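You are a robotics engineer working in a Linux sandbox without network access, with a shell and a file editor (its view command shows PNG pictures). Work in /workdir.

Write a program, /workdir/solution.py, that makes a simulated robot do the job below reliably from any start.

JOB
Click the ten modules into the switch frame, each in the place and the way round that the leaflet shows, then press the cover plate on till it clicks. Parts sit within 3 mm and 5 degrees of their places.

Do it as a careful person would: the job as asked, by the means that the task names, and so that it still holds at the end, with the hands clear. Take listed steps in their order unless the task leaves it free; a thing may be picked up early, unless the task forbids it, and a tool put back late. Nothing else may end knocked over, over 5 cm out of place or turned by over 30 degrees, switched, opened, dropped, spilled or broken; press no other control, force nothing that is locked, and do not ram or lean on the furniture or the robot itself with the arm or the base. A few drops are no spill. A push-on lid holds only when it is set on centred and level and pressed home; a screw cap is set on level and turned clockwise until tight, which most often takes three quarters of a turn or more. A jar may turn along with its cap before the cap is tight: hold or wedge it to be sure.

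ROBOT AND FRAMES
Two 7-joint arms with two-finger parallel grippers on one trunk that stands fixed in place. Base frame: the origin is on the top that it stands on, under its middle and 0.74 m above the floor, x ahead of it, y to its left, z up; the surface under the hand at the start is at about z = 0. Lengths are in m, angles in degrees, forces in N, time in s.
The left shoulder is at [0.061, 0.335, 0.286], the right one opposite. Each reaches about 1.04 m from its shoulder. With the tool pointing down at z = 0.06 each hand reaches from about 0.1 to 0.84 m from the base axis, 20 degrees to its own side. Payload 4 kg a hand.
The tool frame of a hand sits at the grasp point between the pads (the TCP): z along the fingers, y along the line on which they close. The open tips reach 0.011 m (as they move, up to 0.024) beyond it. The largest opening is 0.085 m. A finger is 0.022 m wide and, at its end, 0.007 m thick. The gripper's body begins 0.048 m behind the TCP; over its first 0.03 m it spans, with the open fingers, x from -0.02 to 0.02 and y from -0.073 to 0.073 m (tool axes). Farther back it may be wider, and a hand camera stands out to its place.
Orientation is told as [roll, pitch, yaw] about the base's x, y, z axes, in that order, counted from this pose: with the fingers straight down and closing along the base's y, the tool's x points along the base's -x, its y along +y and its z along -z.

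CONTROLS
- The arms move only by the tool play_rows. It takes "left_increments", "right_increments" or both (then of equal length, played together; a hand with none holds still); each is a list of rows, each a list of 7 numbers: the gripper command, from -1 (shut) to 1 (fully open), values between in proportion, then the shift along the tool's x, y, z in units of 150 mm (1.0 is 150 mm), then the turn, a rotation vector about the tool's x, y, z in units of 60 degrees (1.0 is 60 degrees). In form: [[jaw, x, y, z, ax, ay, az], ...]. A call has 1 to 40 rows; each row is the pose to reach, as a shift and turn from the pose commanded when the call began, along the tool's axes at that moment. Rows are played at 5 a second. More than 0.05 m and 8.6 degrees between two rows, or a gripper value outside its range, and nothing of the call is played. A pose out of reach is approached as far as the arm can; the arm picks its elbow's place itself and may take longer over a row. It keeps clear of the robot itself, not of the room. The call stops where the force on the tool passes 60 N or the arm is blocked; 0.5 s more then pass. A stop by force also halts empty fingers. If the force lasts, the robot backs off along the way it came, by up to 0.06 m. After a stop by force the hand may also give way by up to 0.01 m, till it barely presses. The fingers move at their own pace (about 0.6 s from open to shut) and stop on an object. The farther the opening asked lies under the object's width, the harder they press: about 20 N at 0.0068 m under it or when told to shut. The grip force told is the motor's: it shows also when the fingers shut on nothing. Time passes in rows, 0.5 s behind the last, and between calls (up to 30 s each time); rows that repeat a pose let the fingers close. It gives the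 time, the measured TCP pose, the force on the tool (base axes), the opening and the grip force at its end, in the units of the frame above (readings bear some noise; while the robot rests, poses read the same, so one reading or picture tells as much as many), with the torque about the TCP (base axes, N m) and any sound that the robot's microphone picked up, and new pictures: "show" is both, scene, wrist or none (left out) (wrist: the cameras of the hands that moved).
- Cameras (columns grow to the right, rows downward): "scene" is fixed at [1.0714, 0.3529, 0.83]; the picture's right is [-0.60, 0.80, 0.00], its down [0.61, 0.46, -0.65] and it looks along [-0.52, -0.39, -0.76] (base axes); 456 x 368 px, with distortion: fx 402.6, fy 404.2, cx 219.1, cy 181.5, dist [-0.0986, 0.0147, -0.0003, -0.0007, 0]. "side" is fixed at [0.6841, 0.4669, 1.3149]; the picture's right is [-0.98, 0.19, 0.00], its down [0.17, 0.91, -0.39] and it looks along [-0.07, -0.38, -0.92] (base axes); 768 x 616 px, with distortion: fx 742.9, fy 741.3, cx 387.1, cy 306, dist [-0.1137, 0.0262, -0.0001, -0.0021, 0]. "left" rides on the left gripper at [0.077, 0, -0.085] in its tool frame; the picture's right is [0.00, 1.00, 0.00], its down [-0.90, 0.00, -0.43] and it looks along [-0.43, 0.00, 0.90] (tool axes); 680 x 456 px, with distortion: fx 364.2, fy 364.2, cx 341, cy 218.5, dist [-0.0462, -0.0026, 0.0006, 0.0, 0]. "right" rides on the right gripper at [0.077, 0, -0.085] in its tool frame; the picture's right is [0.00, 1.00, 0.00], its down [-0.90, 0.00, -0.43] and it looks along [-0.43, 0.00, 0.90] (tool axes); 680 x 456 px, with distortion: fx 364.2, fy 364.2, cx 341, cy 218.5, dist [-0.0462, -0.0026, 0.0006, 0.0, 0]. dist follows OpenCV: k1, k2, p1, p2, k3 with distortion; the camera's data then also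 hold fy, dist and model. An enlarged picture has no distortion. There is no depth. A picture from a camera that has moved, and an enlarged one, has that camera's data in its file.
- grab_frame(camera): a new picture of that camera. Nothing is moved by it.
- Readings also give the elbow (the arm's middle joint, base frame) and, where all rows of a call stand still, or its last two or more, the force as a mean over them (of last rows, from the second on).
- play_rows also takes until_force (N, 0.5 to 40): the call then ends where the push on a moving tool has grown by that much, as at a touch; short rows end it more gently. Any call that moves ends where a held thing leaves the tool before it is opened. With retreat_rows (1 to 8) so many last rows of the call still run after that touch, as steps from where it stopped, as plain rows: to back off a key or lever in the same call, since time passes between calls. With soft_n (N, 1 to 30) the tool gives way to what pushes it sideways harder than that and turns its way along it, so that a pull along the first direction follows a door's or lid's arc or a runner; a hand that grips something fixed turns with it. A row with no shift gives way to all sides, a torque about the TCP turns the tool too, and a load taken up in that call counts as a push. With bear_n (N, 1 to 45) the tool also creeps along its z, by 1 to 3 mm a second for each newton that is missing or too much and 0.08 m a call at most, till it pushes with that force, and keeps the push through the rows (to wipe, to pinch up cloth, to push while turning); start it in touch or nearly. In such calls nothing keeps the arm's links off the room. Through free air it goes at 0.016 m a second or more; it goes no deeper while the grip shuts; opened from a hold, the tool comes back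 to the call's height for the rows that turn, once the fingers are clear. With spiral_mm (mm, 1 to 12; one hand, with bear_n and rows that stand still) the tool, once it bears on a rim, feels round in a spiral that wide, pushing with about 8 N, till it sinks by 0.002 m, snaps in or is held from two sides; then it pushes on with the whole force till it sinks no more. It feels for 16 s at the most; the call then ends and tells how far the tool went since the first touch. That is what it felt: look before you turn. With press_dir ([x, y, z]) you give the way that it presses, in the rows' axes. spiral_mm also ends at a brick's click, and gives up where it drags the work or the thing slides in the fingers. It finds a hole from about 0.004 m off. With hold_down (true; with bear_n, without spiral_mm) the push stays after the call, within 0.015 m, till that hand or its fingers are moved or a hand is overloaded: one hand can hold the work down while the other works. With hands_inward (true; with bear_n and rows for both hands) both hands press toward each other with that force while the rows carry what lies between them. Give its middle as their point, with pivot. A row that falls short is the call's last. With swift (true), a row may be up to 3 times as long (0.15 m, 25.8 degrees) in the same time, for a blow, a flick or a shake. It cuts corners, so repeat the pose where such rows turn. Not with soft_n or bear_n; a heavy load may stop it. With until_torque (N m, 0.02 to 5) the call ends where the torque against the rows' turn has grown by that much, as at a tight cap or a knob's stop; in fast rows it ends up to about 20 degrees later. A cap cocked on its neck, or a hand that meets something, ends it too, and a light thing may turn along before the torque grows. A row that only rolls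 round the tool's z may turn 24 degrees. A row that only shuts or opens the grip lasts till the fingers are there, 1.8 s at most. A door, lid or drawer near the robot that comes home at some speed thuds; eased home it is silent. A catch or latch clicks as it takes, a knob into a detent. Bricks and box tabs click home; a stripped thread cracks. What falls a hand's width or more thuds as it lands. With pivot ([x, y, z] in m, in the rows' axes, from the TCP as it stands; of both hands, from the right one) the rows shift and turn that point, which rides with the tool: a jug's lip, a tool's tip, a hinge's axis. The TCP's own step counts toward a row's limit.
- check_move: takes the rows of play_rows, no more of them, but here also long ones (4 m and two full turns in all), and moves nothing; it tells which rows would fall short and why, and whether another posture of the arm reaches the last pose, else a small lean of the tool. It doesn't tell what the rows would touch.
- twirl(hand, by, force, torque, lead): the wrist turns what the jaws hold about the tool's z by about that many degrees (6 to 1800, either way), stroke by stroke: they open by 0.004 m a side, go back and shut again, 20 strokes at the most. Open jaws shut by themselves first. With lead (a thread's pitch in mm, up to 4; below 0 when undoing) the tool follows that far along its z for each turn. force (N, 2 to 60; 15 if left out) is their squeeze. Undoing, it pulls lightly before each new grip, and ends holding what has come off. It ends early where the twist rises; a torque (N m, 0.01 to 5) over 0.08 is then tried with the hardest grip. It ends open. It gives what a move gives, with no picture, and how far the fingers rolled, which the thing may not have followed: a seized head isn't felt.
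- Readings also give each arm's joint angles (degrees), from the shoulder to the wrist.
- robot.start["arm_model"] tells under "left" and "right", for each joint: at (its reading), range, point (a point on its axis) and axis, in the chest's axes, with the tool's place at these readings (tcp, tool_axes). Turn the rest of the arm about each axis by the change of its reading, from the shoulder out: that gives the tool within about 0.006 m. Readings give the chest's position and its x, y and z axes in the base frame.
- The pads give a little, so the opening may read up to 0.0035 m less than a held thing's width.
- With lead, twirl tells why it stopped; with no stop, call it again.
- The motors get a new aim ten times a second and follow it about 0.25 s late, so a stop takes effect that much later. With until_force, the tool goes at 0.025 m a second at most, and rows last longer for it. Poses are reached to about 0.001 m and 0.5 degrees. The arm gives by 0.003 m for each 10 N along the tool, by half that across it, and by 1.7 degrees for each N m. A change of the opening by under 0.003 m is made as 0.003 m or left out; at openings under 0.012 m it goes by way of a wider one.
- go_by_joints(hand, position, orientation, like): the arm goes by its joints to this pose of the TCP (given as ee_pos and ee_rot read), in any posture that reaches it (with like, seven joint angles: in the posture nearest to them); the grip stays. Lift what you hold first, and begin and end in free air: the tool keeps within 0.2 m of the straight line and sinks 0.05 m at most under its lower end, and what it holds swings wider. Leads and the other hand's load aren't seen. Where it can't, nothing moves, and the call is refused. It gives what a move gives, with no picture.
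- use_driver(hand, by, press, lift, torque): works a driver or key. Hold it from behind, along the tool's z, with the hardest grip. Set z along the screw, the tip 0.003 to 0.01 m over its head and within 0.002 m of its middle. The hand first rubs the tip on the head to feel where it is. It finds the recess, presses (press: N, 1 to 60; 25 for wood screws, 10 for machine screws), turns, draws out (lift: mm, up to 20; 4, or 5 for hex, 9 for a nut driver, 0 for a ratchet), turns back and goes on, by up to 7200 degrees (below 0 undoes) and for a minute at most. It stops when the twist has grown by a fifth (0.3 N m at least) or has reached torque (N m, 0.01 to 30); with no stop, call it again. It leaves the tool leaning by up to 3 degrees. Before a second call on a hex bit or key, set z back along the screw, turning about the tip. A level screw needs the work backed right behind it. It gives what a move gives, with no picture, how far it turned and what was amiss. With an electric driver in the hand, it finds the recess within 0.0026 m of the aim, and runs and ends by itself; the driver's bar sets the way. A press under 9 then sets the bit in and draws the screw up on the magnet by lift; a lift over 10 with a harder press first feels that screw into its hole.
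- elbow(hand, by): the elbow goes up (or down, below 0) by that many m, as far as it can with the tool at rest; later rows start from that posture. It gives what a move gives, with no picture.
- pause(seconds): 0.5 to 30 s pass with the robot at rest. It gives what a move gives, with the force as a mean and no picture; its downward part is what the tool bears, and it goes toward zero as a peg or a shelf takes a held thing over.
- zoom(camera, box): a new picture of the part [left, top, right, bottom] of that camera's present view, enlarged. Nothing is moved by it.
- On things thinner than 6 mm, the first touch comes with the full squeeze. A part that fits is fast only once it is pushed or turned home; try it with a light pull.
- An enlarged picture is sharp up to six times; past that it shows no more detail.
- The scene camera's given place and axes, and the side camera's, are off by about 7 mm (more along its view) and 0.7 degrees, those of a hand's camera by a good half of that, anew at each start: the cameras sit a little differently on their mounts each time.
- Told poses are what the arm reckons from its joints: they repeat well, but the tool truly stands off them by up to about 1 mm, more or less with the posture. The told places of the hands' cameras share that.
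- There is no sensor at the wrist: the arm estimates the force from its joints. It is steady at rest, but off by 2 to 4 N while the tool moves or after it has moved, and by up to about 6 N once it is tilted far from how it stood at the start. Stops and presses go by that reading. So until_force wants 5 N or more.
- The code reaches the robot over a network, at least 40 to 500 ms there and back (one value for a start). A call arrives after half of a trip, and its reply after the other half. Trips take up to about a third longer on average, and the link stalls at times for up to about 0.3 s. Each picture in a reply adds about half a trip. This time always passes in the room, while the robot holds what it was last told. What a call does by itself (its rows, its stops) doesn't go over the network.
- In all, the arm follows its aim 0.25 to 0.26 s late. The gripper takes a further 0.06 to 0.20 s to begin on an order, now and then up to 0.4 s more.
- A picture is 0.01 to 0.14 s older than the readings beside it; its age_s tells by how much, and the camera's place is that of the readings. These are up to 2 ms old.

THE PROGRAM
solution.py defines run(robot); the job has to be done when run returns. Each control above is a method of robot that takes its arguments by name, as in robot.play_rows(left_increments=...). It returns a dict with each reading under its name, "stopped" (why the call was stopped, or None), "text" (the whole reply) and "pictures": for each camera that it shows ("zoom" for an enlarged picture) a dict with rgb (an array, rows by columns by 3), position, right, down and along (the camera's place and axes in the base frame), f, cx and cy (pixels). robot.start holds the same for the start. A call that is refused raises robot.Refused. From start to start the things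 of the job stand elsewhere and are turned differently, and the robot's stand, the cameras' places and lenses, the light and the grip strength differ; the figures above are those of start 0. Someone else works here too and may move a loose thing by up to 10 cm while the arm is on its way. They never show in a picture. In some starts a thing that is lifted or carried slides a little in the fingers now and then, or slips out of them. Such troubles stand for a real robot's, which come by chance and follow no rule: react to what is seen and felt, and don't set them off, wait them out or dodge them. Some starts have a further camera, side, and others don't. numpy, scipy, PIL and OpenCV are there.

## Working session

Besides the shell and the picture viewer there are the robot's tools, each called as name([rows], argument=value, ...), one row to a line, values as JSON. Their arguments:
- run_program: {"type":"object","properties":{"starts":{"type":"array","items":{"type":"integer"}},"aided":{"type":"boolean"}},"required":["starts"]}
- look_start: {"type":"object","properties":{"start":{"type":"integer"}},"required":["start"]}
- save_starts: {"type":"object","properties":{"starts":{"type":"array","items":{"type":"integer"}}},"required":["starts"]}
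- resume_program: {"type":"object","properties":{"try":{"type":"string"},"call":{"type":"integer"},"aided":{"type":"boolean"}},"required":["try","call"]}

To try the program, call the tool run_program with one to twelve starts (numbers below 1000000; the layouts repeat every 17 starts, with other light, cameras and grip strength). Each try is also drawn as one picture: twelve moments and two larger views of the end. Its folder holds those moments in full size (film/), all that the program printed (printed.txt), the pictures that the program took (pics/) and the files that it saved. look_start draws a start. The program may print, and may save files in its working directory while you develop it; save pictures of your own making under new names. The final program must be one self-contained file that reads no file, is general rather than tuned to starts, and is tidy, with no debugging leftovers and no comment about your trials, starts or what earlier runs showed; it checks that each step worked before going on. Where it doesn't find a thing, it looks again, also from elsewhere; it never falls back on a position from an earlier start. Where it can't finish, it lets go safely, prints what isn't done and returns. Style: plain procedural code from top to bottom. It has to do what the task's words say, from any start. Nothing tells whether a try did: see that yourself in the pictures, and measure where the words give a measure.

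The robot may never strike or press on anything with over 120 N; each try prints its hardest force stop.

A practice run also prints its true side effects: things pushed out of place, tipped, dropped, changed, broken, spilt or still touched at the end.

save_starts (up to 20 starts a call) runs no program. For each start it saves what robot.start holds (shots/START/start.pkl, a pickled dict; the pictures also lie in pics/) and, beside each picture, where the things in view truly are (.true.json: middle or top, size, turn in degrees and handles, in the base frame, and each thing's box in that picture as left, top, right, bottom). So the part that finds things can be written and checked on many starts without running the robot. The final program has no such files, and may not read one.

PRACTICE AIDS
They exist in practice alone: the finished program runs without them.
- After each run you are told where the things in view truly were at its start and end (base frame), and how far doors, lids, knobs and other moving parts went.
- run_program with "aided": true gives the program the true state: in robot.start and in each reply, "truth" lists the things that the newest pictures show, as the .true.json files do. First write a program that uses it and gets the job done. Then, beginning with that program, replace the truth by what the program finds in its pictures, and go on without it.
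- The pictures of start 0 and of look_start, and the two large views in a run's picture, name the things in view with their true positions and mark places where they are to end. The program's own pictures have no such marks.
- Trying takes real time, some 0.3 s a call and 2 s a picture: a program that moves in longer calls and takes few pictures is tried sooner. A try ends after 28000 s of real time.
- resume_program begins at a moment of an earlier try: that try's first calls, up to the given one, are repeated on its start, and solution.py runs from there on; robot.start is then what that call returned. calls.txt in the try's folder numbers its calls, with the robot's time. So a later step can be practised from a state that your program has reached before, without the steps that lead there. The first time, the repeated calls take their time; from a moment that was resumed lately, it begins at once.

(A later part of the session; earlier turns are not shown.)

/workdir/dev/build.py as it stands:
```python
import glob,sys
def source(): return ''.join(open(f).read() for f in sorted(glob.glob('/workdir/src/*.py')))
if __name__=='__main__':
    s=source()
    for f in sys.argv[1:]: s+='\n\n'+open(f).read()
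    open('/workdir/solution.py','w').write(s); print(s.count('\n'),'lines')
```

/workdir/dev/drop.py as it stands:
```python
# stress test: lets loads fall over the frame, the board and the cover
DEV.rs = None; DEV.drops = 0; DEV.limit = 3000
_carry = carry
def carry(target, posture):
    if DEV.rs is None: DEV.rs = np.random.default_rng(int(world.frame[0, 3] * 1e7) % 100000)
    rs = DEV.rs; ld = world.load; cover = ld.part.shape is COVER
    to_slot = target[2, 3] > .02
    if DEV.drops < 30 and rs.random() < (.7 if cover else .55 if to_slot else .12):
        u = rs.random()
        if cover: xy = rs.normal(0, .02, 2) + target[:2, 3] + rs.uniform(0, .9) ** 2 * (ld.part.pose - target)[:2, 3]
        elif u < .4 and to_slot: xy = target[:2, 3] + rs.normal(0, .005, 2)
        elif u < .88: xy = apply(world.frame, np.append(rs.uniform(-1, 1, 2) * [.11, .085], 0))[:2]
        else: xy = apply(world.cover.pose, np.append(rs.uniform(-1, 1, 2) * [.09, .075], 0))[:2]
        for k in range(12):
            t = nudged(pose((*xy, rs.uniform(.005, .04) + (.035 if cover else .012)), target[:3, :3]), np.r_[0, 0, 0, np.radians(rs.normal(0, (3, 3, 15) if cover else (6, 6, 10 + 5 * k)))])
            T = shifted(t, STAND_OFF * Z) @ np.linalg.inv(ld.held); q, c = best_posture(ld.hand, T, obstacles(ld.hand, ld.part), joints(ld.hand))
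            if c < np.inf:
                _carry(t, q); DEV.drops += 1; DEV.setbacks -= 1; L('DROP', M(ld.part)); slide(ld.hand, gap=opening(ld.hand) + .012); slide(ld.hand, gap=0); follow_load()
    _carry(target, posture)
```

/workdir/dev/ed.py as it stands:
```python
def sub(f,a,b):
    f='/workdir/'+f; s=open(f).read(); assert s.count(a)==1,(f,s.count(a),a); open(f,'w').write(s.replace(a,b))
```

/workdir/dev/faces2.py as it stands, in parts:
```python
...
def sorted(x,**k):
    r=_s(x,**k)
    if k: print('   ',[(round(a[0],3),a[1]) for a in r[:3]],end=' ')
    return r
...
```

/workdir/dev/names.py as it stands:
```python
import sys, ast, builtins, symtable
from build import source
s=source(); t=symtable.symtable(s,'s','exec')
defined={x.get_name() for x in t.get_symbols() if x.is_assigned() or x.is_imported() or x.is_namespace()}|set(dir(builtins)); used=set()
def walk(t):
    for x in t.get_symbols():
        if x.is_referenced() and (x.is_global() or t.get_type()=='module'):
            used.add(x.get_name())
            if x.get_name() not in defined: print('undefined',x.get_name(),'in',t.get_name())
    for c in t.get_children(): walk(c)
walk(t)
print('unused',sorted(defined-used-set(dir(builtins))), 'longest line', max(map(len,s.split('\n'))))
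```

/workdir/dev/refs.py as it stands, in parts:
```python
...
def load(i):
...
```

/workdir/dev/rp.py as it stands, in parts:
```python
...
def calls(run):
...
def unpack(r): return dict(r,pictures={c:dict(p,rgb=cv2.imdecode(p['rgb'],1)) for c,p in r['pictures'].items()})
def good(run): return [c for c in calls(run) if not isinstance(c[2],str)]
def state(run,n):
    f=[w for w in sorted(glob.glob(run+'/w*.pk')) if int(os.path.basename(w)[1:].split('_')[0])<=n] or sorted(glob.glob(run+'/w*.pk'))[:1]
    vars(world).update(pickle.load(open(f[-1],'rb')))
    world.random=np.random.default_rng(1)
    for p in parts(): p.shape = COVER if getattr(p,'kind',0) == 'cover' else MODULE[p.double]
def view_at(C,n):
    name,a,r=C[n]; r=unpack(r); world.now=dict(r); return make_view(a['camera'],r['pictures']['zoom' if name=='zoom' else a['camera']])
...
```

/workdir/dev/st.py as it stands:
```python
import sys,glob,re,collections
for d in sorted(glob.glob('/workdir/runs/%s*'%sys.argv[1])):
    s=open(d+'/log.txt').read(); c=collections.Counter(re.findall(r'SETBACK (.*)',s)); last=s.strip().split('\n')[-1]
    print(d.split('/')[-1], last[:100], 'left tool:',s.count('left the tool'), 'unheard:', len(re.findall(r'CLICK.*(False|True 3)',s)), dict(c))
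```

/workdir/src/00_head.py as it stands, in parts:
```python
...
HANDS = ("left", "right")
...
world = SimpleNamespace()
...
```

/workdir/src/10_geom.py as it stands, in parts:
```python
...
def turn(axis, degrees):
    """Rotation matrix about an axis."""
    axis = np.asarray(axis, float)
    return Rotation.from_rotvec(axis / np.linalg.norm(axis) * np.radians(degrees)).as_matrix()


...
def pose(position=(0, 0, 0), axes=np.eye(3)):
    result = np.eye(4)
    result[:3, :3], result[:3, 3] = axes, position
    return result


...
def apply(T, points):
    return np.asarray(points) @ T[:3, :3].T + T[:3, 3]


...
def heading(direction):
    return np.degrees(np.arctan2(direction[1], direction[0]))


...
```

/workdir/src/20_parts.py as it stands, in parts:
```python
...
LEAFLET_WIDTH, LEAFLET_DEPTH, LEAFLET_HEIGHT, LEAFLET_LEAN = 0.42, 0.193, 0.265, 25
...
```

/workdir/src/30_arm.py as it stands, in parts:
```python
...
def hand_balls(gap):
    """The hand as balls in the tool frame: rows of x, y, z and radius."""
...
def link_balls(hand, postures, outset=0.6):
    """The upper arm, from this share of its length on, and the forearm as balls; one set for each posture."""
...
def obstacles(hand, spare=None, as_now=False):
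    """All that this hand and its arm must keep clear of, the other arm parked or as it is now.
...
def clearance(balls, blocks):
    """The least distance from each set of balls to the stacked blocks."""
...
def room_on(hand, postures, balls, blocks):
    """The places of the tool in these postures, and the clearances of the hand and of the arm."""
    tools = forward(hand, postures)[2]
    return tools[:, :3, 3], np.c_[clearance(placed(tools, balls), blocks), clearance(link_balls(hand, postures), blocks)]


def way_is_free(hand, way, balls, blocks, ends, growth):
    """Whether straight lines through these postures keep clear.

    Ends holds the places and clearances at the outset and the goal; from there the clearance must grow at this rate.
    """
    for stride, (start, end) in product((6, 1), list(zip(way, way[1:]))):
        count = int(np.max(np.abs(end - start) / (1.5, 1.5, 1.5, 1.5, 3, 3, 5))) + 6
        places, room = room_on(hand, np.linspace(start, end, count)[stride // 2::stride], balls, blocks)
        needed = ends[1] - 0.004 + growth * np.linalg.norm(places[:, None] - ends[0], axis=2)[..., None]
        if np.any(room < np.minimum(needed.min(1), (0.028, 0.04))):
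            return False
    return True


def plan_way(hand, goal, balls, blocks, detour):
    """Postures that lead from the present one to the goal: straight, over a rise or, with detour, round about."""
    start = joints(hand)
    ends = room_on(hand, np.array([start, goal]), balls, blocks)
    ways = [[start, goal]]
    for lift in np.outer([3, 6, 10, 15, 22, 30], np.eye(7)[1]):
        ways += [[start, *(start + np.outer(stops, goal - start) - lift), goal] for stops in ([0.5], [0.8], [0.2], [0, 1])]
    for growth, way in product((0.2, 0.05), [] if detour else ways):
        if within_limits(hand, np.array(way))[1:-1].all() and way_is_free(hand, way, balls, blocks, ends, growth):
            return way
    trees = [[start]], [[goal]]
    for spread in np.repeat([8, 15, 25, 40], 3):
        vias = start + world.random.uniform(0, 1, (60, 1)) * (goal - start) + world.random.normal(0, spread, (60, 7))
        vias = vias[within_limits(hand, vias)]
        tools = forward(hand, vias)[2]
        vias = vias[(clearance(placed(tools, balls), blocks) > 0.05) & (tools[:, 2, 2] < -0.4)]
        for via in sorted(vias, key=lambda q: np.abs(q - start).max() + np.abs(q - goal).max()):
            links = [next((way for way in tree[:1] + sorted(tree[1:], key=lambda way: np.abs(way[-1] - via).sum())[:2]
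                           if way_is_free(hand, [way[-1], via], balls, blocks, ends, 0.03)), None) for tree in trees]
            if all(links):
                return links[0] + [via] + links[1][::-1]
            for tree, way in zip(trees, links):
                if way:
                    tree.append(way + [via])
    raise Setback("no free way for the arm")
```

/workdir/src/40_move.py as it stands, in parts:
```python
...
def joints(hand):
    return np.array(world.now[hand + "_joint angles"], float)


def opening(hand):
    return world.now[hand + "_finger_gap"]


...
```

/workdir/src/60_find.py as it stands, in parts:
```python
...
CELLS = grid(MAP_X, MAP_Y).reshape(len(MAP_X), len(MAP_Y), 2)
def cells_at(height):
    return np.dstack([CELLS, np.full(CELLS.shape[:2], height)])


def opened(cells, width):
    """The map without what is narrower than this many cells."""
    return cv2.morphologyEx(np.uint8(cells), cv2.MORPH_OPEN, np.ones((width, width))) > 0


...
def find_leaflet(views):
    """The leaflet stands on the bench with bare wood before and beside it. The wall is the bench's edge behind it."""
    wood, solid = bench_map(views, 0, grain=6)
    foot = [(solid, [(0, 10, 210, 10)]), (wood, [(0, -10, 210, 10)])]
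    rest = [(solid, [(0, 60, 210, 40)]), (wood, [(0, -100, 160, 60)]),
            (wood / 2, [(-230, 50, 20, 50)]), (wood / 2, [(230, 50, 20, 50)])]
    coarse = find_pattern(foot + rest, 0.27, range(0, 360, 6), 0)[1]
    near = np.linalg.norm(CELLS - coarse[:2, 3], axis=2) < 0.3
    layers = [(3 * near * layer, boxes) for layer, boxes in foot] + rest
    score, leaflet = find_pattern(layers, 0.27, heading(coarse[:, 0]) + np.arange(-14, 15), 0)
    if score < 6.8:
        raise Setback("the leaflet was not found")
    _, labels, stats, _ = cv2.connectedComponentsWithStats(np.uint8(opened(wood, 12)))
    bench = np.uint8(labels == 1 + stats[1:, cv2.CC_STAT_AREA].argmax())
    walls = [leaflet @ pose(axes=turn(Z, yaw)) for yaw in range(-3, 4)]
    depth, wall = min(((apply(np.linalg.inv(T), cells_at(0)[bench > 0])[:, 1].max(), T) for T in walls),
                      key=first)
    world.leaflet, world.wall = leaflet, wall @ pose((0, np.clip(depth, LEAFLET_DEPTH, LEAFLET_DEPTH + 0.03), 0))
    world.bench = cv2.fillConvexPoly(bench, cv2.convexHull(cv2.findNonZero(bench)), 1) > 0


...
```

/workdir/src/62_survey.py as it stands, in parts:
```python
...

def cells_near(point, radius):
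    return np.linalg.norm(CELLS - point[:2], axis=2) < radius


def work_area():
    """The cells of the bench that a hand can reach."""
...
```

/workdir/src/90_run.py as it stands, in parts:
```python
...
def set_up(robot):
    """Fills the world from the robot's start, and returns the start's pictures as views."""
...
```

```bash
cd /workdir && sed -n '1,24p' runs/018_start31/log.txt | cut -c1-150; tail -22 runs/018_start31/log.txt | grep -v "^ \|Trace" | cut -c1-170; cat > /tmp/d.py <<'EOF'
import sys; sys.path.insert(0,'/workdir/dev')
from rp import *
R='runs/018_start21'; C=good(R); ims=[]
for n in (141,411,744,748):
    state(R,n); v=view_at(C,n); im=unpack(C[n][2])['pictures']['zoom']['rgb'][:,:,::-1].astype(float); hi=np.percentile(im,99)
    ims.append(cv2.resize(np.uint8(np.clip((im/hi)**2.2*235,0,255)),(400,400)))
cv2.imwrite('/tmp/m.png',np.hstack(ims))
EOF
python3 /tmp/d.py
```

```text
[1 8s]  travel right (270.0 -229.9 375.9 | 146.3 0.0) q [-51. -23. -48. 104. -17.  92. 151.] dq 5.2
[2 13s]  travel left (615.6 45.3 344.9 | -80.0 18.5) q [ 16.  38.  -7.  49. -12.  84.  59.] dq 0.6
[4 19s]  travel left (551.1 14.2 297.7 | -168.4 7.5) q [ 32.  35.  -8.  59.  10.  81. 129.] dq 1.4
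[5 19s] flat True (622.2 20.5 50.2 | -0.3 0.4) 0.98
[6 22s]  travel left (614.6 7.3 190.2 | -118.4 6.5) q [31. 52. -6. 46. 11. 82. 82.] dq 0.4
[7 22s] flat True (623.1 24.0 50.9 | -0.2 0.4) 0.99
[8 26s]  travel left (580.5 47.5 162.3 | 151.6 26.5) q [  2.  37. -42. 100.  51.  32. 137.] dq 2.0
[9 26s] flat True (619.5 19.7 51.3 | -0.3 0.5) 0.99
[10 39s]  travel left (627.1 32.9 190.2 | 61.6 6.5) q [ 22.  52.  -6.  47.  -2.  82. -88.] dq 1.4
[11 39s] flat True (615.6 21.5 50.4 | -0.2 0.4) 0.98
[12 43s]  travel left (601.1 23.2 190.2 | -8.4 5.5) q [ 27.  44.  -7.  62.   7.  69. -26.] dq 0.3
[13 43s] flat True (616.1 25.7 49.9 | -0.3 0.4) 1.0
[13 43s] cal left (619.2 22.8 48.4 | 0.2 0.0) [ 2.03 -4.35  0.13] [-0.18  0.19 -0.47]
[14 47s]  travel left (270.0 430.1 375.9 | 47.3 0.0) q [ -9. -12.  13. 104.   3.  88. -26.] dq 1.6
[14 47s] plan_way SETBACK no free way for the arm
[14 47s] plan_way SETBACK no free way for the arm
[14 47s] plan_way SETBACK no free way for the arm
[14 47s] plan_way SETBACK no free way for the arm
[14 47s] plan_way SETBACK no free way for the arm
[14 47s] calibrate SETBACK the frame was not seen well enough
[14 47s] plan_way SETBACK no free way for the arm
[15 66s]  travel right (323.8 178.4 345.6 | 100.0 18.6) q [-101.  -31. -137.   68.  -37.   79.   62.] dq 2.9
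[17 72s]  travel right (550.1 36.8 298.4 | 172.5 7.4) q [-127.  -43. -147.   51.  -17.   86.  145.] dq 3.9
[18 72s] flat True (618.8 30.0 44.5 | 0.7 0.2) 0.99
RuntimeError: dev guard

[430 1143s] END 7 wall 1153 cpu 407
```

View /tmp/m.png

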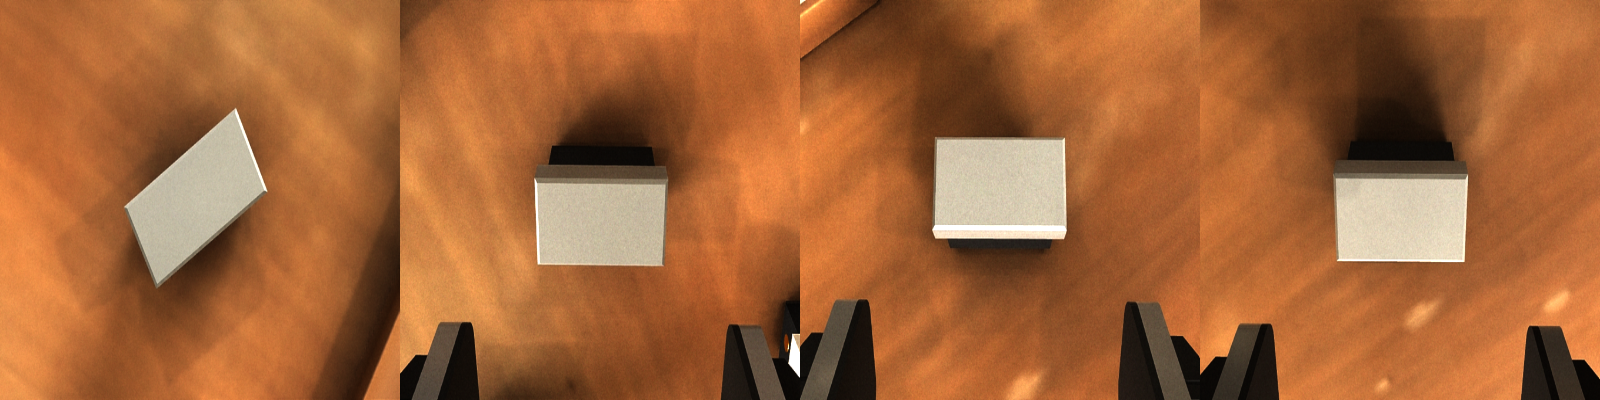

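```bash
cd /workdir && grep " travel" runs/018_start31/log.txt | sed -n '9,200p' | awk '{print $4}' | sort | uniq -c; grep -E " travel|plan_|SETB" runs/018_start31/log.txt | tail -52 | head -16 | cut -c1-180; cat > /tmp/d.py <<'EOF'
import sys; sys.path.insert(0,'/workdir/dev')
from rp import *
import rp
R='runs/018_start31'; C=good(R)
for n in (14,129,430):
    state(R,n); world.now=C[n][2]
    if n==14: world.modules=[]; world.cover=None; world.battens=[]
    for h in HANDS:
        bl=obstacles(h,as_now=True); q=joints(h); lb=link_balls(h,q[None])[0]
        each=[round(float(clearance(lb,(bl[0][i:i+1],bl[1][i:i+1])))*1e3) for i in range(len(bl[1]))][:16]
        print(n,h,q.round(),room_on(h,q[None],hand_balls(opening(h)),bl)[1].round(3),each, 'park',world.parking[h].round())
print(world.leaflet[:3,3],world.wall[:3,3],heading(world.wall[:,0]))
EOF
python3 /tmp/d.py
```

```text
      1 597,
     43 left
      1 pick.pose),
     35 right
[348 855s] plan_move None/side (373.5 -140.6 9.0 | -7.8 84.6) ('right tilt 20 w 44.6 gap 59.6 cost 4.6', '->', 'side', '(425.5 -39.8 8.9 | -30.0 84.6)')
[349 866s] plan_way SETBACK no free way for the arm
[349 866s] plan_move None/side (243.7 -60.9 9.0 | -92.1 84.6) ('right tilt -40 w 44.6 gap 59.6 cost 2.7', '->', 'upright', '(440.0 64.0 0.0 | -30.0 0.0)')
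[350 873s] plan_way SETBACK no free way for the arm
[350 873s] plan_move None/side (243.7 -60.9 9.0 | -92.1 84.6) ('right tilt 40 w 44.6 gap 59.6 cost 5.3', '->', 'upright', '(312.0 184.0 0.0 | -30.0 0.0)')
[351 881s] plan_way SETBACK no free way for the arm
[351 881s] plan_move None/side (373.5 -140.6 9.0 | -7.8 84.6) ('right tilt -10 w 44.6 gap 59.6 cost 3.9', '->', 'side', '(440.0 79.5 8.9 | 90.0 84.6)')
[352 892s] plan_way SETBACK no free way for the arm
[352 892s] plan_move None/side (243.7 -60.9 9.0 | -92.1 84.6) ('right tilt -30 w 44.6 gap 59.6 cost 3.8', '->', 'upright', '(440.0 64.0 0.0 | -60.0 0.0)')
[353 900s] plan_way SETBACK no free way for the arm
[353 900s] plan_move None/side (243.7 -60.9 9.0 | -92.1 84.6) ('right tilt 30 w 44.6 gap 59.6 cost 5.3', '->', 'upright', '(440.0 64.0 0.0 | 180.0 0.0)')
[354 910s] plan_way SETBACK no free way for the arm
[354 910s] plan_move None/side (373.5 -140.6 9.0 | -7.8 84.6) ('right tilt -30 w 44.6 gap 59.6 cost 7.9', '->', 'side', '(425.5 -39.8 8.9 | -30.0 84.6)')
[355 920s] plan_way SETBACK no free way for the arm
[355 920s] plan_move None/side (243.7 -60.9 9.0 | -92.1 84.6) ('right tilt -40 w 44.6 gap 59.6 cost 5.8', '->', 'upright', '(440.0 64.0 0.0 | -30.0 0.0)')
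[356 929s] plan_way SETBACK no free way for the arm
14 left [ -7. -12.  14. 104.   3.  88. -27.] [[0.136 0.137]] [421, 433, 427, 475, 657, 446, 235, 200, 137, 574, 785, 783, 789, 696, 690] park [ -9. -12.  13. 104.   3.  88. 111.]
14 right [-46. -19. -47. 102. -14.  91. 147.] [[0.113 0.07 ]] [433, 399, 466, 466, 70, 412, 147, 143, 522, 129, 405, 403, 505, 657, 674] park [-51. -23. -48. 104. -17.  92. -85.]
129 left [ -9. -12.  13. 104.   3.  88. 147.] [[0.13  0.137]] [201, 217, 412, 475, 654, 445, 232, 198, 137, 573, 783, 782, 788, 695, 690, 951] park [ -9. -12.  13. 104.   3.  88. 111.]
129 right [-111.  -63. -133.   76.   -6.   78. -120.] [[0.047 0.114]] [210, 276, 178, 265, 231, 253, 131, 404, 240, 114, 330, 328, 362, 227, 256, 461] park [-51. -23. -48. 104. -17.  92. -85.]
430 left [ -8. -12.  13. 104.   3.  88. -29.] [[0.15  0.137]] [406, 419, 444, 475, 655, 445, 233, 199, 137, 573, 784, 783, 788, 696, 690, 952] park [ -9. -12.  13. 104.   3.  88. 111.]
430 right [-49. -20. -48. 102. -15.  91.  14.] [[0.11  0.077]] [420, 385, 466, 465, 77, 407, 136, 138, 515, 127, 405, 404, 505, 658, 674, 823] park [-51. -23. -48. 104. -17.  92. -85.]
[ 0.61998    -0.24799975  0.        ] [ 0.60647387 -0.4414326   0.        ] 176.00000000000003
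```

```bash
cd /workdir && python3 - <<'EOF'
import sys; sys.path.insert(0,'/workdir/dev')
from ed import sub
f='src/60_find.py'
sub(f,'''    walls = [leaflet @ pose(axes=turn(Z, yaw)) for yaw in range(-3, 4)]
    depth, wall = min(((apply(np.linalg.inv(T), cells_at(0)[bench > 0])[:, 1].max(), T) for T in walls),
                      key=first)
''','''    free = cells_at(0)[np.any([bench] + [cells_near(arm.shoulder, 0.112) for arm in world.arms.values()], 0)]
    walls = [leaflet @ pose(axes=turn(Z, yaw)) for yaw in range(-3, 4)]
    depth, wall = min(((apply(np.linalg.inv(T), free)[:, 1].max(), T) for T in walls), key=first)
''')
sub(f,'''The wall is the bench's edge behind it."""''','''The wall is behind it and the robot."""''')
sub(f,'''def opened(cells''','''def cells_near(point, radius):
    return np.linalg.norm(CELLS - point[:2], axis=2) < radius


def opened(cells''')
sub(f,"near = np.linalg.norm(CELLS - coarse[:2, 3], axis=2) < 0.3","near = cells_near(coarse[:, 3], 0.3)")
sub('src/62_survey.py','''def cells_near(point, radius):
    return np.linalg.norm(CELLS - point[:2], axis=2) < radius


''','')
f='src/30_arm.py'
sub(f,'''def way_is_free(hand, way, balls, blocks, ends, growth):
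    """Whether straight lines through these postures keep clear.
''','''def way_is_free(hand, way, balls, blocks, ends, growth, margins=(0.028, 0.04)):
    """Whether straight lines through these postures keep the hand and the arm clear by the margins.
''')
sub(f,"needed.min(1), (0.028, 0.04)","needed.min(1), margins")
sub(f,"ends, 0.03)), None) for tree in trees]","ends, 0.03, margins)), None) for tree in trees]")
sub(f,"    for spread in np.repeat([8, 15, 25, 40], 3):\n","    for margins, spread in product(((0.028, 0.04), (0.018, 0.02)), np.repeat([8, 15, 25, 40], 2)):\n")
EOF
cat > /tmp/d.py <<'EOF'
import sys; sys.path.insert(0,'/workdir/dev')
from rp import *
S=[(d,pickle.load(open(d+'/start.pkl','rb'))) for d in sorted(glob.glob('shots/*'))]
for d in sorted(glob.glob('runs/01[78]*')):
    with open(d+'/calls.pk','rb') as f: S.append((d,unpack(pickle.load(f)[2])))
for d,st in S[int(sys.argv[1])::2]:
    V=set_up(SimpleNamespace(start=st))
    try: find_leaflet(V)
    except Setback as e: print(d,e); continue
    w=np.linalg.inv(world.wall)
    print(d[-7:],'%.0f %.0f'%(heading(world.leaflet[:,0])%360,heading(world.wall[:,0])%360),'y@.06,.6,1: %.0f %.0f %.0f'%tuple(1e3*apply(w,[x,0,0])[1] for x in (.06,.6,1)),'sh %.0f'%(1e3*min(-apply(w,a.shoulder)[1] for a in world.arms.values())),end=' | ')
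EOF
export OMP_NUM_THREADS=1; (python3 /tmp/d.py 0 > /tmp/r1 2>&1 & python3 /tmp/d.py 1 > /tmp/r2 2>&1; wait); cat /tmp/r1 /tmp/r2 | sed 's/y@.06,.6,1: //g'
```

```text
shots/0 181 180 -468 -468 -468 sh 138 | hots/10 181 181 -474 -465 -458 sh 144 | ts/1001 180 179 -442 -451 -458 sh 112 | hots/11 181 182 -500 -481 -467 sh 170 | hots/13 180 179 -458 -467 -474 sh 128 | hots/15 180 179 -462 -472 -479 sh 133 | hots/17 181 181 -480 -470 -463 sh 150 | hots/19 181 179 -430 -439 -446 sh 100 | shots/3 182 181 -475 -465 -458 sh 145 | hots/33 221 224 -539 -163 114 sh 301 | hots/35 182 180 -476 -476 -476 sh 146 | shots/5 181 180 -464 -464 -464 sh 134 | s/54321 181 181 -493 -483 -476 sh 163 | shots/7 180 180 -464 -464 -464 sh 134 | shots/9 181 180 -483 -483 -483 sh 153 | start12 181 184 -491 -453 -425 sh 162 | start14 179 181 -474 -465 -458 sh 145 | start18 182 181 -486 -477 -470 sh 156 | start21 179 181 -474 -464 -457 sh 144 | start23 181 180 -452 -452 -452 sh 122 | start25 181 180 -468 -468 -468 sh 138 | start31 179 179 -448 -458 -465 sh 118 | shots/1 182 180 -460 -460 -460 sh 130 | ts/1000 180 180 -460 -460 -460 sh 130 | ts/1002 223 225 -537 -156 127 sh 304 | hots/12 181 184 -491 -453 -425 sh 162 | hots/14 179 181 -474 -465 -458 sh 145 | hots/16 225 225 -529 -147 136 sh 296 | hots/18 182 181 -486 -477 -470 sh 156 | shots/2 181 180 -443 -443 -443 sh 113 | hots/30 180 179 -478 -487 -494 sh 148 | hots/34 180 180 -460 -460 -460 sh 130 | shots/4 179 180 -460 -460 -460 sh 130 | hots/50 225 225 -532 -150 133 sh 298 | shots/6 180 180 -464 -464 -464 sh 134 | shots/8 183 182 -500 -481 -467 sh 170 | start11 181 182 -500 -481 -467 sh 170 | start13 180 179 -458 -467 -474 sh 128 | start15 180 179 -462 -472 -479 sh 133 | start20 181 180 -464 -464 -464 sh 134 | start22 179 179 -463 -472 -479 sh 133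 | start24 177 180 -452 -452 -452 sh 122 | start29 181 180 -459 -459 -459 sh 129 | 
```

```bash
cd /workdir && python3 - <<'EOF'
s=open('/workdir/src/60_find.py').read()
a=s.index("    free = cells_at(0)"); b=s.index("    world.bench = cv2.fill")
s=s[:a]+'''    walls = []
    for yaw in range(-3, 4):
        T = leaflet @ pose(axes=turn(Z, yaw))
        edge, shoulder = (apply(np.linalg.inv(T), points)[:, 1].max()
                          for points in (cells_at(0)[bench > 0], [arm.shoulder for arm in world.arms.values()]))
        depth = max(np.clip(edge, LEAFLET_DEPTH, LEAFLET_DEPTH + 0.03), shoulder + 0.115)
        walls.append((2 * depth - shoulder, T @ pose(depth * Y)))
    world.leaflet, world.wall = leaflet, min(walls, key=first)[1]
'''+s[b:]
open('/workdir/src/60_find.py','w').write(s)
EOF
export OMP_NUM_THREADS=1; (python3 /tmp/d.py 0 > /tmp/r1 2>&1 & python3 /tmp/d.py 1 > /tmp/r2 2>&1; wait); cat /tmp/r1 /tmp/r2 | sed 's/y@.06,.6,1: //g'; python3 dev/names.py
```

```text
shots/0 181 178 -455 -474 -488 sh 125 | hots/10 181 180 -468 -468 -468 sh 138 | ts/1001 180 179 -445 -454 -461 sh 115 | hots/11 181 178 -468 -487 -500 sh 138 | hots/13 180 179 -458 -467 -474 sh 128 | hots/15 180 179 -462 -472 -479 sh 133 | hots/17 181 178 -459 -478 -492 sh 129 | hots/19 181 181 -448 -438 -431 sh 118 | shots/3 182 180 -468 -468 -468 sh 138 | hots/33 221 218 -495 -163 83 sh 236 | hots/35 182 179 -468 -477 -484 sh 138 | shots/5 181 179 -456 -465 -472 sh 126 | s/54321 181 178 -475 -494 -508 sh 145 | shots/7 180 177 -445 -473 -494 sh 115 | shots/9 181 178 -463 -482 -496 sh 133 | start12 181 179 -449 -458 -465 sh 119 | start14 179 177 -446 -474 -495 sh 117 | start18 182 180 -476 -476 -476 sh 146 | start21 179 177 -444 -473 -494 sh 115 | start23 181 179 -445 -454 -461 sh 115 | start25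 181 180 -468 -468 -468 sh 138 | start31 179 179 -448 -458 -465 sh 118 | shots/1 182 180 -460 -460 -460 sh 130 | ts/1000 180 177 -445 -473 -494 sh 115 | ts/1002 223 220 -505 -157 100 sh 252 | hots/12 181 179 -449 -458 -465 sh 119 | hots/14 179 177 -446 -474 -495 sh 117 | hots/16 225 222 -516 -155 113 sh 271 | hots/18 182 180 -476 -476 -476 sh 146 | shots/2 181 180 -445 -445 -445 sh 115 | hots/30 180 179 -478 -487 -494 sh 148 | hots/34 180 180 -460 -460 -460 sh 130 | shots/4 179 180 -460 -460 -460 sh 130 | hots/50 225 222 -516 -155 113 sh 271 | shots/6 180 177 -445 -473 -494 sh 115 | shots/8 183 180 -487 -487 -487 sh 157 | start11 181 178 -468 -487 -500 sh 138 | start13 180 179 -458 -467 -474 sh 128 | start15 180 179 -462 -472 -479 sh 133 | start20 181 179 -458 -468 -475 sh 128 | start22 179 176 -445 -482 -510 sh 115 | start24 177 180 -452 -452 -452 sh 122 | start29 181 179 -449 -458 -465 sh 119 | unused ['run'] longest line 136
```

```bash
cd /workdir && sed -i 's/DEV.drops < 30 and rs.random() < (.7 if cover else .55 if to_slot else .12)/DEV.drops < 5 + 2 * cover and rs.random() < (.5 if cover else .4 if to_slot else .05)/; s/DEV.limit = 3000/DEV.limit = 4500/; s/DEV.setbacks -= 1; L(.DROP., M(ld.part)); slide(ld.hand, gap=opening(ld.hand) + .012); slide(ld.hand, gap=0)/DEV.setbacks -= 1; L("DROP", M(ld.part)); slide(ld.hand, gap=min(opening(ld.hand) + .03, .085)); slide(ld.hand, gap=0)/' dev/drop.py && grep -c "opening(ld.hand) + .03" dev/drop.py && python3 dev/build.py dev/log.py dev/drop.py dev/aid.py
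```

```text
1
2178 lines
```

run_program(starts=[26,27,33,48,30], aided=true)

```text
start 26: the program ran to its end; ended at 2234 s after 1175 calls; force stops 0; side effects: none; picture: runs/019_start26/film.png
truly, at the start (base frame, m): light switch middle [0.664, -0.121, 0.011], turned -173.0 degrees; light switch middle [0.151, -0.068, 0.011], turned 130.0 degrees; fan regulator middle [0.405, 0.127, 0.022], turned -171.0 degrees; light switch middle [0.516, -0.193, 0.011], turned -135.0 degrees; light switch middle [0.426, -0.04, 0.011], turned -143.0 degrees; power switch middle [0.396, 0.033, 0.011], turned -75.0 degrees; indicator module middle [0.537, -0.117, 0.011], turned 22.0 degrees; socket module middle [0.795, 0.121, 0.016], turned 76.0 degrees; blank module middle [0.296, -0.23, 0.01], turned 31.0 degrees; charger module middle [0.291, -0.088, 0.01], turned -85.0 degrees; cover plate middle [0.824, -0.069, 0.022], turned -178.0 degrees; leaflet middle [0.627, -0.342, 0.133], turned -179.0 degrees; insulating tape roll middle [0.16, -0.378, 0.009], turned -180.0 degrees
truly, at the end (base frame, m): light switch middle [0.676, -0.014, 0.044], turned -180.0 degrees; light switch middle [0.564, -0.014, 0.044], turned -180.0 degrees; fan regulator middle [0.62, -0.014, 0.048], turned 180.0 degrees; light switch middle [0.586, -0.014, 0.044], turned -180.0 degrees; light switch middle [0.654, -0.014, 0.044], turned 180.0 degrees; power switch middle [0.676, 0.058, 0.044], turned -180.0 degrees; indicator module middle [0.654, 0.058, 0.043], turned -180.0 degrees; socket module middle [0.62, 0.058, 0.042], turned -180.0 degrees; blank module middle [0.586, 0.058, 0.042], turned -180.0 degrees; charger module middle [0.564, 0.058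, 0.042], turned -180.0 degrees; cover plate middle [0.62, 0.022, 0.052], turned -180.0 degrees; insulating tape roll middle [0.16, -0.378, 0.009], turned -180.0 degrees

start 27: the program ran to its end; ended at 1689 s after 887 calls; force stops 0; side effects: none; picture: runs/019_start27/film.png
truly, at the start (base frame, m): light switch middle [0.342, -0.199, 0.011], turned 107.0 degrees; light switch middle [0.187, -0.136, 0.011], turned -157.0 degrees; fan regulator middle [0.308, 0.023, 0.022], turned 113.0 degrees; light switch middle [0.15, 0.003, 0.011], turned -125.0 degrees; light switch middle [0.472, -0.088, 0.011], turned -59.0 degrees; power switch middle [0.33, -0.079, 0.011], turned 94.0 degrees; indicator module middle [0.407, 0.015, 0.011], turned 138.0 degrees; socket module middle [0.581, -0.136, 0.016], turned -134.0 degrees; blank module middle [0.452, -0.176, 0.01], turned 19.0 degrees; charger module middle [0.274, -0.167, 0.01], turned -75.0 degrees; cover plate middle [0.876, -0.05, 0.022], turned -153.0 degrees; leaflet middle [0.62, -0.346, 0.133], turned -180.0 degrees; insulating tape roll middle [0.16, -0.378, 0.009], turned -180.0 degrees
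truly, at the end (base frame, m): light switch middle [0.654, -0.014, 0.044], turned 180.0 degrees; light switch middle [0.564, -0.014, 0.044], turned 180.0 degrees; fan regulator middle [0.62, -0.014, 0.048], turned -180.0 degrees; light switch middle [0.586, -0.014, 0.044], turned -180.0 degrees; light switch middle [0.676, -0.014, 0.044], turned -180.0 degrees; power switch middle [0.676, 0.058, 0.044], turned -180.0 degrees; indicator module middle [0.654, 0.058, 0.043], turned -180.0 degrees; socket module middle [0.62, 0.058, 0.042], turned 180.0 degrees; blank module middle [0.586, 0.058, 0.042], turned 0.0 degrees; charger module middle [0.564, 0.058, 0.042], turned -180.0 degrees; cover plate middle [0.62, 0.022, 0.052], turned -180.0 degrees; insulating tape roll middle [0.16, -0.378, 0.009], turned -180.0 degrees

start 33: the program ran to its end; ended at 1238 s after 591 calls; force stops 0; side effects: none; picture: runs/019_start33/film.png
truly, at the start (base frame, m): light switch middle [0.332, 0.073, 0.011], turned -31.0 degrees; light switch middle [0.125, 0.116, 0.011], turned 18.0 degrees; fan regulator middle [0.07, -0.097, 0.022], turned 145.0 degrees; light switch middle [0.504, 0.139, 0.011], turned 136.0 degrees; light switch middle [0.162, 0.01, 0.011], turned 88.0 degrees; power switch middle [0.396, 0.103, 0.011], turned -167.0 degrees; indicator module middle [0.379, -0.013, 0.011], turned 58.0 degrees; socket module middle [0.562, 0.2, 0.016], turned -169.0 degrees; blank module middle [0.405, -0.201, 0.01], turned -50.0 degrees; charger module middle [0.209, 0.136, 0.01], turned 139.0 degrees; cover plate middle [0.547, 0.419, 0.022], turned -150.0 degrees; leaflet middle [0.613, -0.019, 0.133], turned -135.0 degrees; batten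 rest middle [0.547, 0.419, 0.009], turned -153.0 degrees
truly, at the end (base frame, m): light switch middle [0.332, 0.073, 0.011], turned -31.0 degrees; light switch middle [0.354, 0.193, 0.044], turned -135.0 degrees; fan regulator middle [0.378, 0.216, 0.048], turned -135.0 degrees; light switch middle [0.401, 0.24, 0.044], turned -135.0 degrees; light switch middle [0.417, 0.256, 0.044], turned -135.0 degrees; power switch middle [0.466, 0.557, 0.018], turned -60.0 degrees; indicator module middle [0.434, 0.056, 0.017], turned 60.0 degrees; socket module middle [0.562, 0.2, 0.016], turned -169.0 degrees; blank module middle [0.362, 0.568, 0.016], turned -30.0 degrees; charger module middle [0.431, 0.646, 0.016], turned -59.0 degrees; cover plate middle [0.547, 0.419, 0.022], turned -150.0 degrees; leaflet middle [0.613, -0.019, 0.133], turned -135.0 degrees; batten rest middle [0.547, 0.419, 0.009], turned -153.0 degrees
CRASH RuntimeError('dev guard')

start 48: the program ran to its end; ended at 2228 s after 1017 calls; force stops 0; side effects: none; picture: runs/019_start48/film.png
truly, at the start (base frame, m): light switch middle [0.357, -0.14, 0.011], turned -8.0 degrees; light switch middle [0.245, -0.045, 0.011], turned -92.0 degrees; fan regulator middle [0.338, -0.226, 0.022], turned 72.0 degrees; light switch middle [0.631, -0.191, 0.011], turned 118.0 degrees; light switch middle [0.376, 0.019, 0.011], turned -136.0 degrees; power switch middle [0.665, -0.086, 0.011], turned 176.0 degrees; indicator module middle [0.477, -0.03, 0.011], turned -14.0 degrees; socket module middle [0.932, 0.082, 0.016], turned 155.0 degrees; blank module middle [0.532, -0.121, 0.01], turned 45.0 degrees; charger module middle [0.442, 0.249, 0.01], turned -26.0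 degrees; cover plate middle [0.908, -0.128, 0.022], turned 176.0 degrees; leaflet middle [0.62, -0.346, 0.133], turned -180.0 degrees; insulating tape roll middle [0.16, -0.378, 0.009], turned -180.0 degrees
truly, at the end (base frame, m): light switch middle [0.654, -0.014, 0.044], turned -180.0 degrees; light switch middle [0.564, -0.014, 0.044], turned 180.0 degrees; fan regulator middle [0.62, -0.014, 0.048], turned 180.0 degrees; light switch middle [0.586, -0.014, 0.044], turned 180.0 degrees; light switch middle [0.676, -0.014, 0.044], turned -180.0 degrees; power switch middle [0.676, 0.058, 0.044], turned -180.0 degrees; indicator module middle [0.654, 0.058, 0.043], turned -180.0 degrees; socket module middle [0.62, 0.058, 0.042], turned -180.0 degrees; blank module middle [0.586, 0.058, 0.042], turned -180.0 degrees; charger module middle [0.564, 0.058, 0.042], turned -180.0 degrees; cover plate middle [0.62, 0.022, 0.052], turned 180.0 degrees; insulating tape roll middle [0.16, -0.378, 0.009], turned -180.0 degrees

start 30: the program ran to its end; ended at 1828 s after 857 calls; force stops 0; side effects: none; picture: runs/019_start30/film.png
truly, at the start (base frame, m): light switch middle [0.538, -0.191, 0.011], turned 35.0 degrees; light switch middle [0.132, -0.08, 0.011], turned 173.0 degrees; fan regulator middle [0.261, 0.065, 0.022], turned -164.0 degrees; light switch middle [0.103, -0.154, 0.011], turned -171.0 degrees; light switch middle [0.384, -0.184, 0.011], turned 42.0 degrees; power switch middle [0.408, -0.106, 0.011], turned -105.0 degrees; indicator module middle [0.276, -0.047, 0.011], turned 85.0 degrees; socket module middle [0.568, 0.182, 0.016], turned -51.0 degrees; blank module middle [0.203, -0.161, 0.01],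 turned -129.0 degrees; charger module middle [0.269, 0.181, 0.01], turned 167.0 degrees; cover plate middle [0.642, -0.063, 0.022], turned -179.0 degrees; leaflet middle [0.419, -0.353, 0.133], turned 179.0 degrees; batten rest middle [0.642, -0.063, 0.009], turned 178.0 degrees
truly, at the end (base frame, m): light switch middle [0.476, -0.014, 0.044], turned -180.0 degrees; light switch middle [0.536, -0.094, 0.016], turned 157.0 degrees; fan regulator middle [0.42, -0.014, 0.048], turned 180.0 degrees; light switch middle [0.386, -0.014, 0.044], turned -180.0 degrees; light switch middle [0.454, -0.014, 0.044], turned 180.0 degrees; power switch middle [0.521, 0.276, 0.018], turned -90.0 degrees; indicator module middle [0.62, 0.284, 0.017], turned 90.0 degrees; socket module middle [0.568, 0.182, 0.016], turned -51.0 degrees; blank module middle [0.383, -0.14, 0.016], turned 120.0 degrees; charger module middle [0.48, -0.165, 0.016], turned 20.0 degrees; cover plate middle [0.642, -0.063, 0.022], turned -179.0 degrees; batten rest middle [0.642, -0.063, 0.009], turned 178.0 degrees; leaflet middle [0.419, -0.353, 0.133], turned 179.0 degrees
CRASH RuntimeError('dev guard')
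```

```bash
cd /workdir; python3 dev/st.py 019; for s in 26 27 48 30; do echo == $s; grep -E "DROP|TRUTH|MISSED|DRAG" runs/019_start$s/log.txt | cut -c1-150 | head -20; done
```

```text
019_start26 [1175 2234s] END 0 wall 2370 cpu 396 left tool: 0 unheard: 0 {'a part is not where it was': 2, 'the part is not between the fingers': 6, 'the module has slid in the fingers': 2, 'the part cannot be taken as planned': 1}
019_start27 [880 1689s] END 0 wall 1652 cpu 250 left tool: 0 unheard: 0 {'the arm found no way': 1, 'the part is not between the fingers': 5}
019_start30 [856 1828s] END 7 wall 1948 cpu 460 left tool: 0 unheard: 0 {'the part is not between the fingers': 5, 'a part is not where it was': 3, 'the part cannot be taken as planned': 1, "a module's face could not be read": 1, 'no hand can get at the module': 36}
019_start33 [590 1237s] END 7 wall 1353 cpu 335 left tool: 1 unheard: 0 {'the fingers met something': 3, 'no free way for the arm': 3, 'the part is not between the fingers': 3, "a module's face could not be read": 1, 'no hand can get at the module': 33}
019_start48 [1017 2228s] END 0 wall 2126 cpu 321 left tool: 0 unheard: 0 {'the part is not between the fingers': 5, 'the module has slid in the fingers': 1, 'a part is not where it was': 1}
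== 26
[214 439s] DROP light switch/upright (726.4 -28.7 99.5 | -114.1 9.7)
[287 565s] TRUTH ok 2.1 ('light switch', [0.72, -0.031, 0.037], 178.0, 35)
[483 948s] DROP light switch/upright (570.0 -14.1 78.6 | -178.1 13.0)
[542 1028s] TRUTH ok 3.1 ('light switch', [0.556, -0.005, 0.058], -96.0, 90)
[692 1284s] DROP power switch/upright (635.0 11.5 79.0 | 179.7 8.1)
[761 1428s] TRUTH ok 1.8 ('power switch', [0.673, 0.03, 0.059], -105.0, 85)
[842 1616s] DROP blank/upright (588.0 56.9 94.4 | -171.5 15.3)
[916 1739s] TRUTH ok 1.1 ('blank module', [0.611, 0.054, 0.068], 168.0, 85)
[1020 1942s] DROP power switch/upright (635.3 83.5 83.5 | -158.7 9.1)
[1127 2120s] DROP cover/upright (700.8 -1.1 108.3 | -159.2 8.2)
== 27
[417 812s] DROP socket/upright2 (616.6 62.5 81.8 | -173.0 5.4)
[486 938s] TRUTH ok 1.9 ('socket module', [0.622, 0.056, 0.061], -175.0, 36)
[543 1057s] DROP power switch/upright (727.6 36.9 94.2 | 156.4 10.0)
[622 1198s] DROP None/side (564.0 61.7 109.6 | -69.6 77.9)
[642 1247s] DROP None/side (719.4 21.3 90.2 | -127.2 5.1)
[728 1411s] DROP blank/upright (582.9 56.1 93.8 | 179.3 12.8)
[797 1539s] TRUTH ok 1.6 ('blank module', [0.583, 0.058, 0.062], -180.0, 52)
== 48
[67 184s] DROP fan regulator/upright2 (624.2 -21.6 94.3 | 175.9 2.9)
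[130 306s] TRUTH ok 5.0 ('fan regulator', [0.62, -0.021, 0.066], 149.0, 46)
[284 649s] DROP light switch/upright (703.9 97.7 83.9 | -171.7 14.5)
[584 1264s] DROP power switch/upright (682.6 64.5 85.2 | 174.1 16.5)
[658 1404s] TRUTH ok 2.8 ('power switch', [0.658, 0.04, 0.064], 11.0, 175)
[667 1451s] DROP charger/upright (601.0 19.2 77.7 | 175.9 7.8)
[739 1602s] TRUTH ok 1.2 ('charger module', [0.608, 0.021, 0.071], -166.0, 32)
[970 2093s] DROP cover/upright (750.2 -38.4 134.5 | 148.1 5.1)
== 30
[70 180s] DROP fan regulator/upright2 (418.7 -12.3 111.0 | 172.8 2.8)
[129 282s] TRUTH ok 5.3 ('fan regulator', [0.423, -0.014, 0.059], 180.0, 30)
[152 344s] DROP fan regulator/upright2 (420.7 -11.6 98.7 | 172.8 7.3)
[206 427s] TRUTH ok 5.9 ('fan regulator', [0.416, -0.015, 0.062], 180.0, 15)
[319 719s] DROP light switch/upright (513.5 -46.2 94.5 | 175.7 3.1)
[368 801s] TRUTH ok 1.8 ('light switch', [0.577, -0.059, 0.037], -14.0, 85)
[576 1251s] DROP light switch/upright (486.1 -22.0 85.7 | -178.8 6.3)
[614 1330s] DROP light switch/upright (454.5 66.8 94.6 | 179.8 11.3)
[672 1435s] TRUTH ok 2.7 ('light switch', [0.418, 0.056, 0.056], 180.0, 31)
[739 1583s] TRUTH ok 1.4 ('light switch', [0.418, 0.056, 0.056], 180.0, 31)
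[812 1735s] TRUTH ok 3.6 ('light switch', [0.536, -0.094, 0.016], 157.0, 175)
```

```bash
cd /workdir && for s in 33 30; do echo == $s; grep -v "^ \|Trace\|^$" runs/019_start$s/log.txt | grep -E "SETBACK|PARTS|plan_|DRAG|again" | tail -46 | head -12| cut -c1-230; done
```

```text
== 33
[590 1237s] plan_move None/side (347.0 63.4 8.5 | -31.3 84.4) None
[590 1237s] plan_drag SETBACK no hand can get at the module
[590 1237s] plan_move None/side (347.0 63.4 8.5 | -31.3 84.4) None
[590 1237s] plan_drag SETBACK no hand can get at the module
[590 1237s] plan_move None/side (347.0 63.4 8.5 | -31.3 84.4) None
[590 1237s] plan_drag SETBACK no hand can get at the module
[590 1237s] plan_move None/side (347.0 63.4 8.5 | -31.3 84.4) None
[590 1237s] plan_drag SETBACK no hand can get at the module
[590 1237s] plan_move None/side (347.0 63.4 8.5 | -31.3 84.4) None
[590 1237s] plan_drag SETBACK no hand can get at the module
[590 1237s] plan_move None/side (347.0 63.4 8.5 | -31.3 84.4) None
[590 1237s] plan_drag SETBACK no hand can get at the module
== 30
[856 1828s] plan_move None/face (536.7 -91.4 34.8 | -21.9 5.2) None
[856 1828s] plan_drag SETBACK no hand can get at the module
[856 1828s] plan_move None/face (536.7 -91.4 34.8 | -21.9 5.2) None
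[856 1828s] plan_drag SETBACK no hand can get at the module
[856 1828s] plan_move None/face (536.7 -91.4 34.8 | -21.9 5.2) None
[856 1828s] plan_drag SETBACK no hand can get at the module
[856 1828s] plan_move None/face (536.7 -91.4 34.8 | -21.9 5.2) None
[856 1828s] plan_drag SETBACK no hand can get at the module
[856 1828s] plan_move None/face (536.7 -91.4 34.8 | -21.9 5.2) None
[856 1828s] plan_drag SETBACK no hand can get at the module
[856 1828s] plan_move None/face (536.7 -91.4 34.8 | -21.9 5.2) None
[856 1828s] plan_drag SETBACK no hand can get at the module
```

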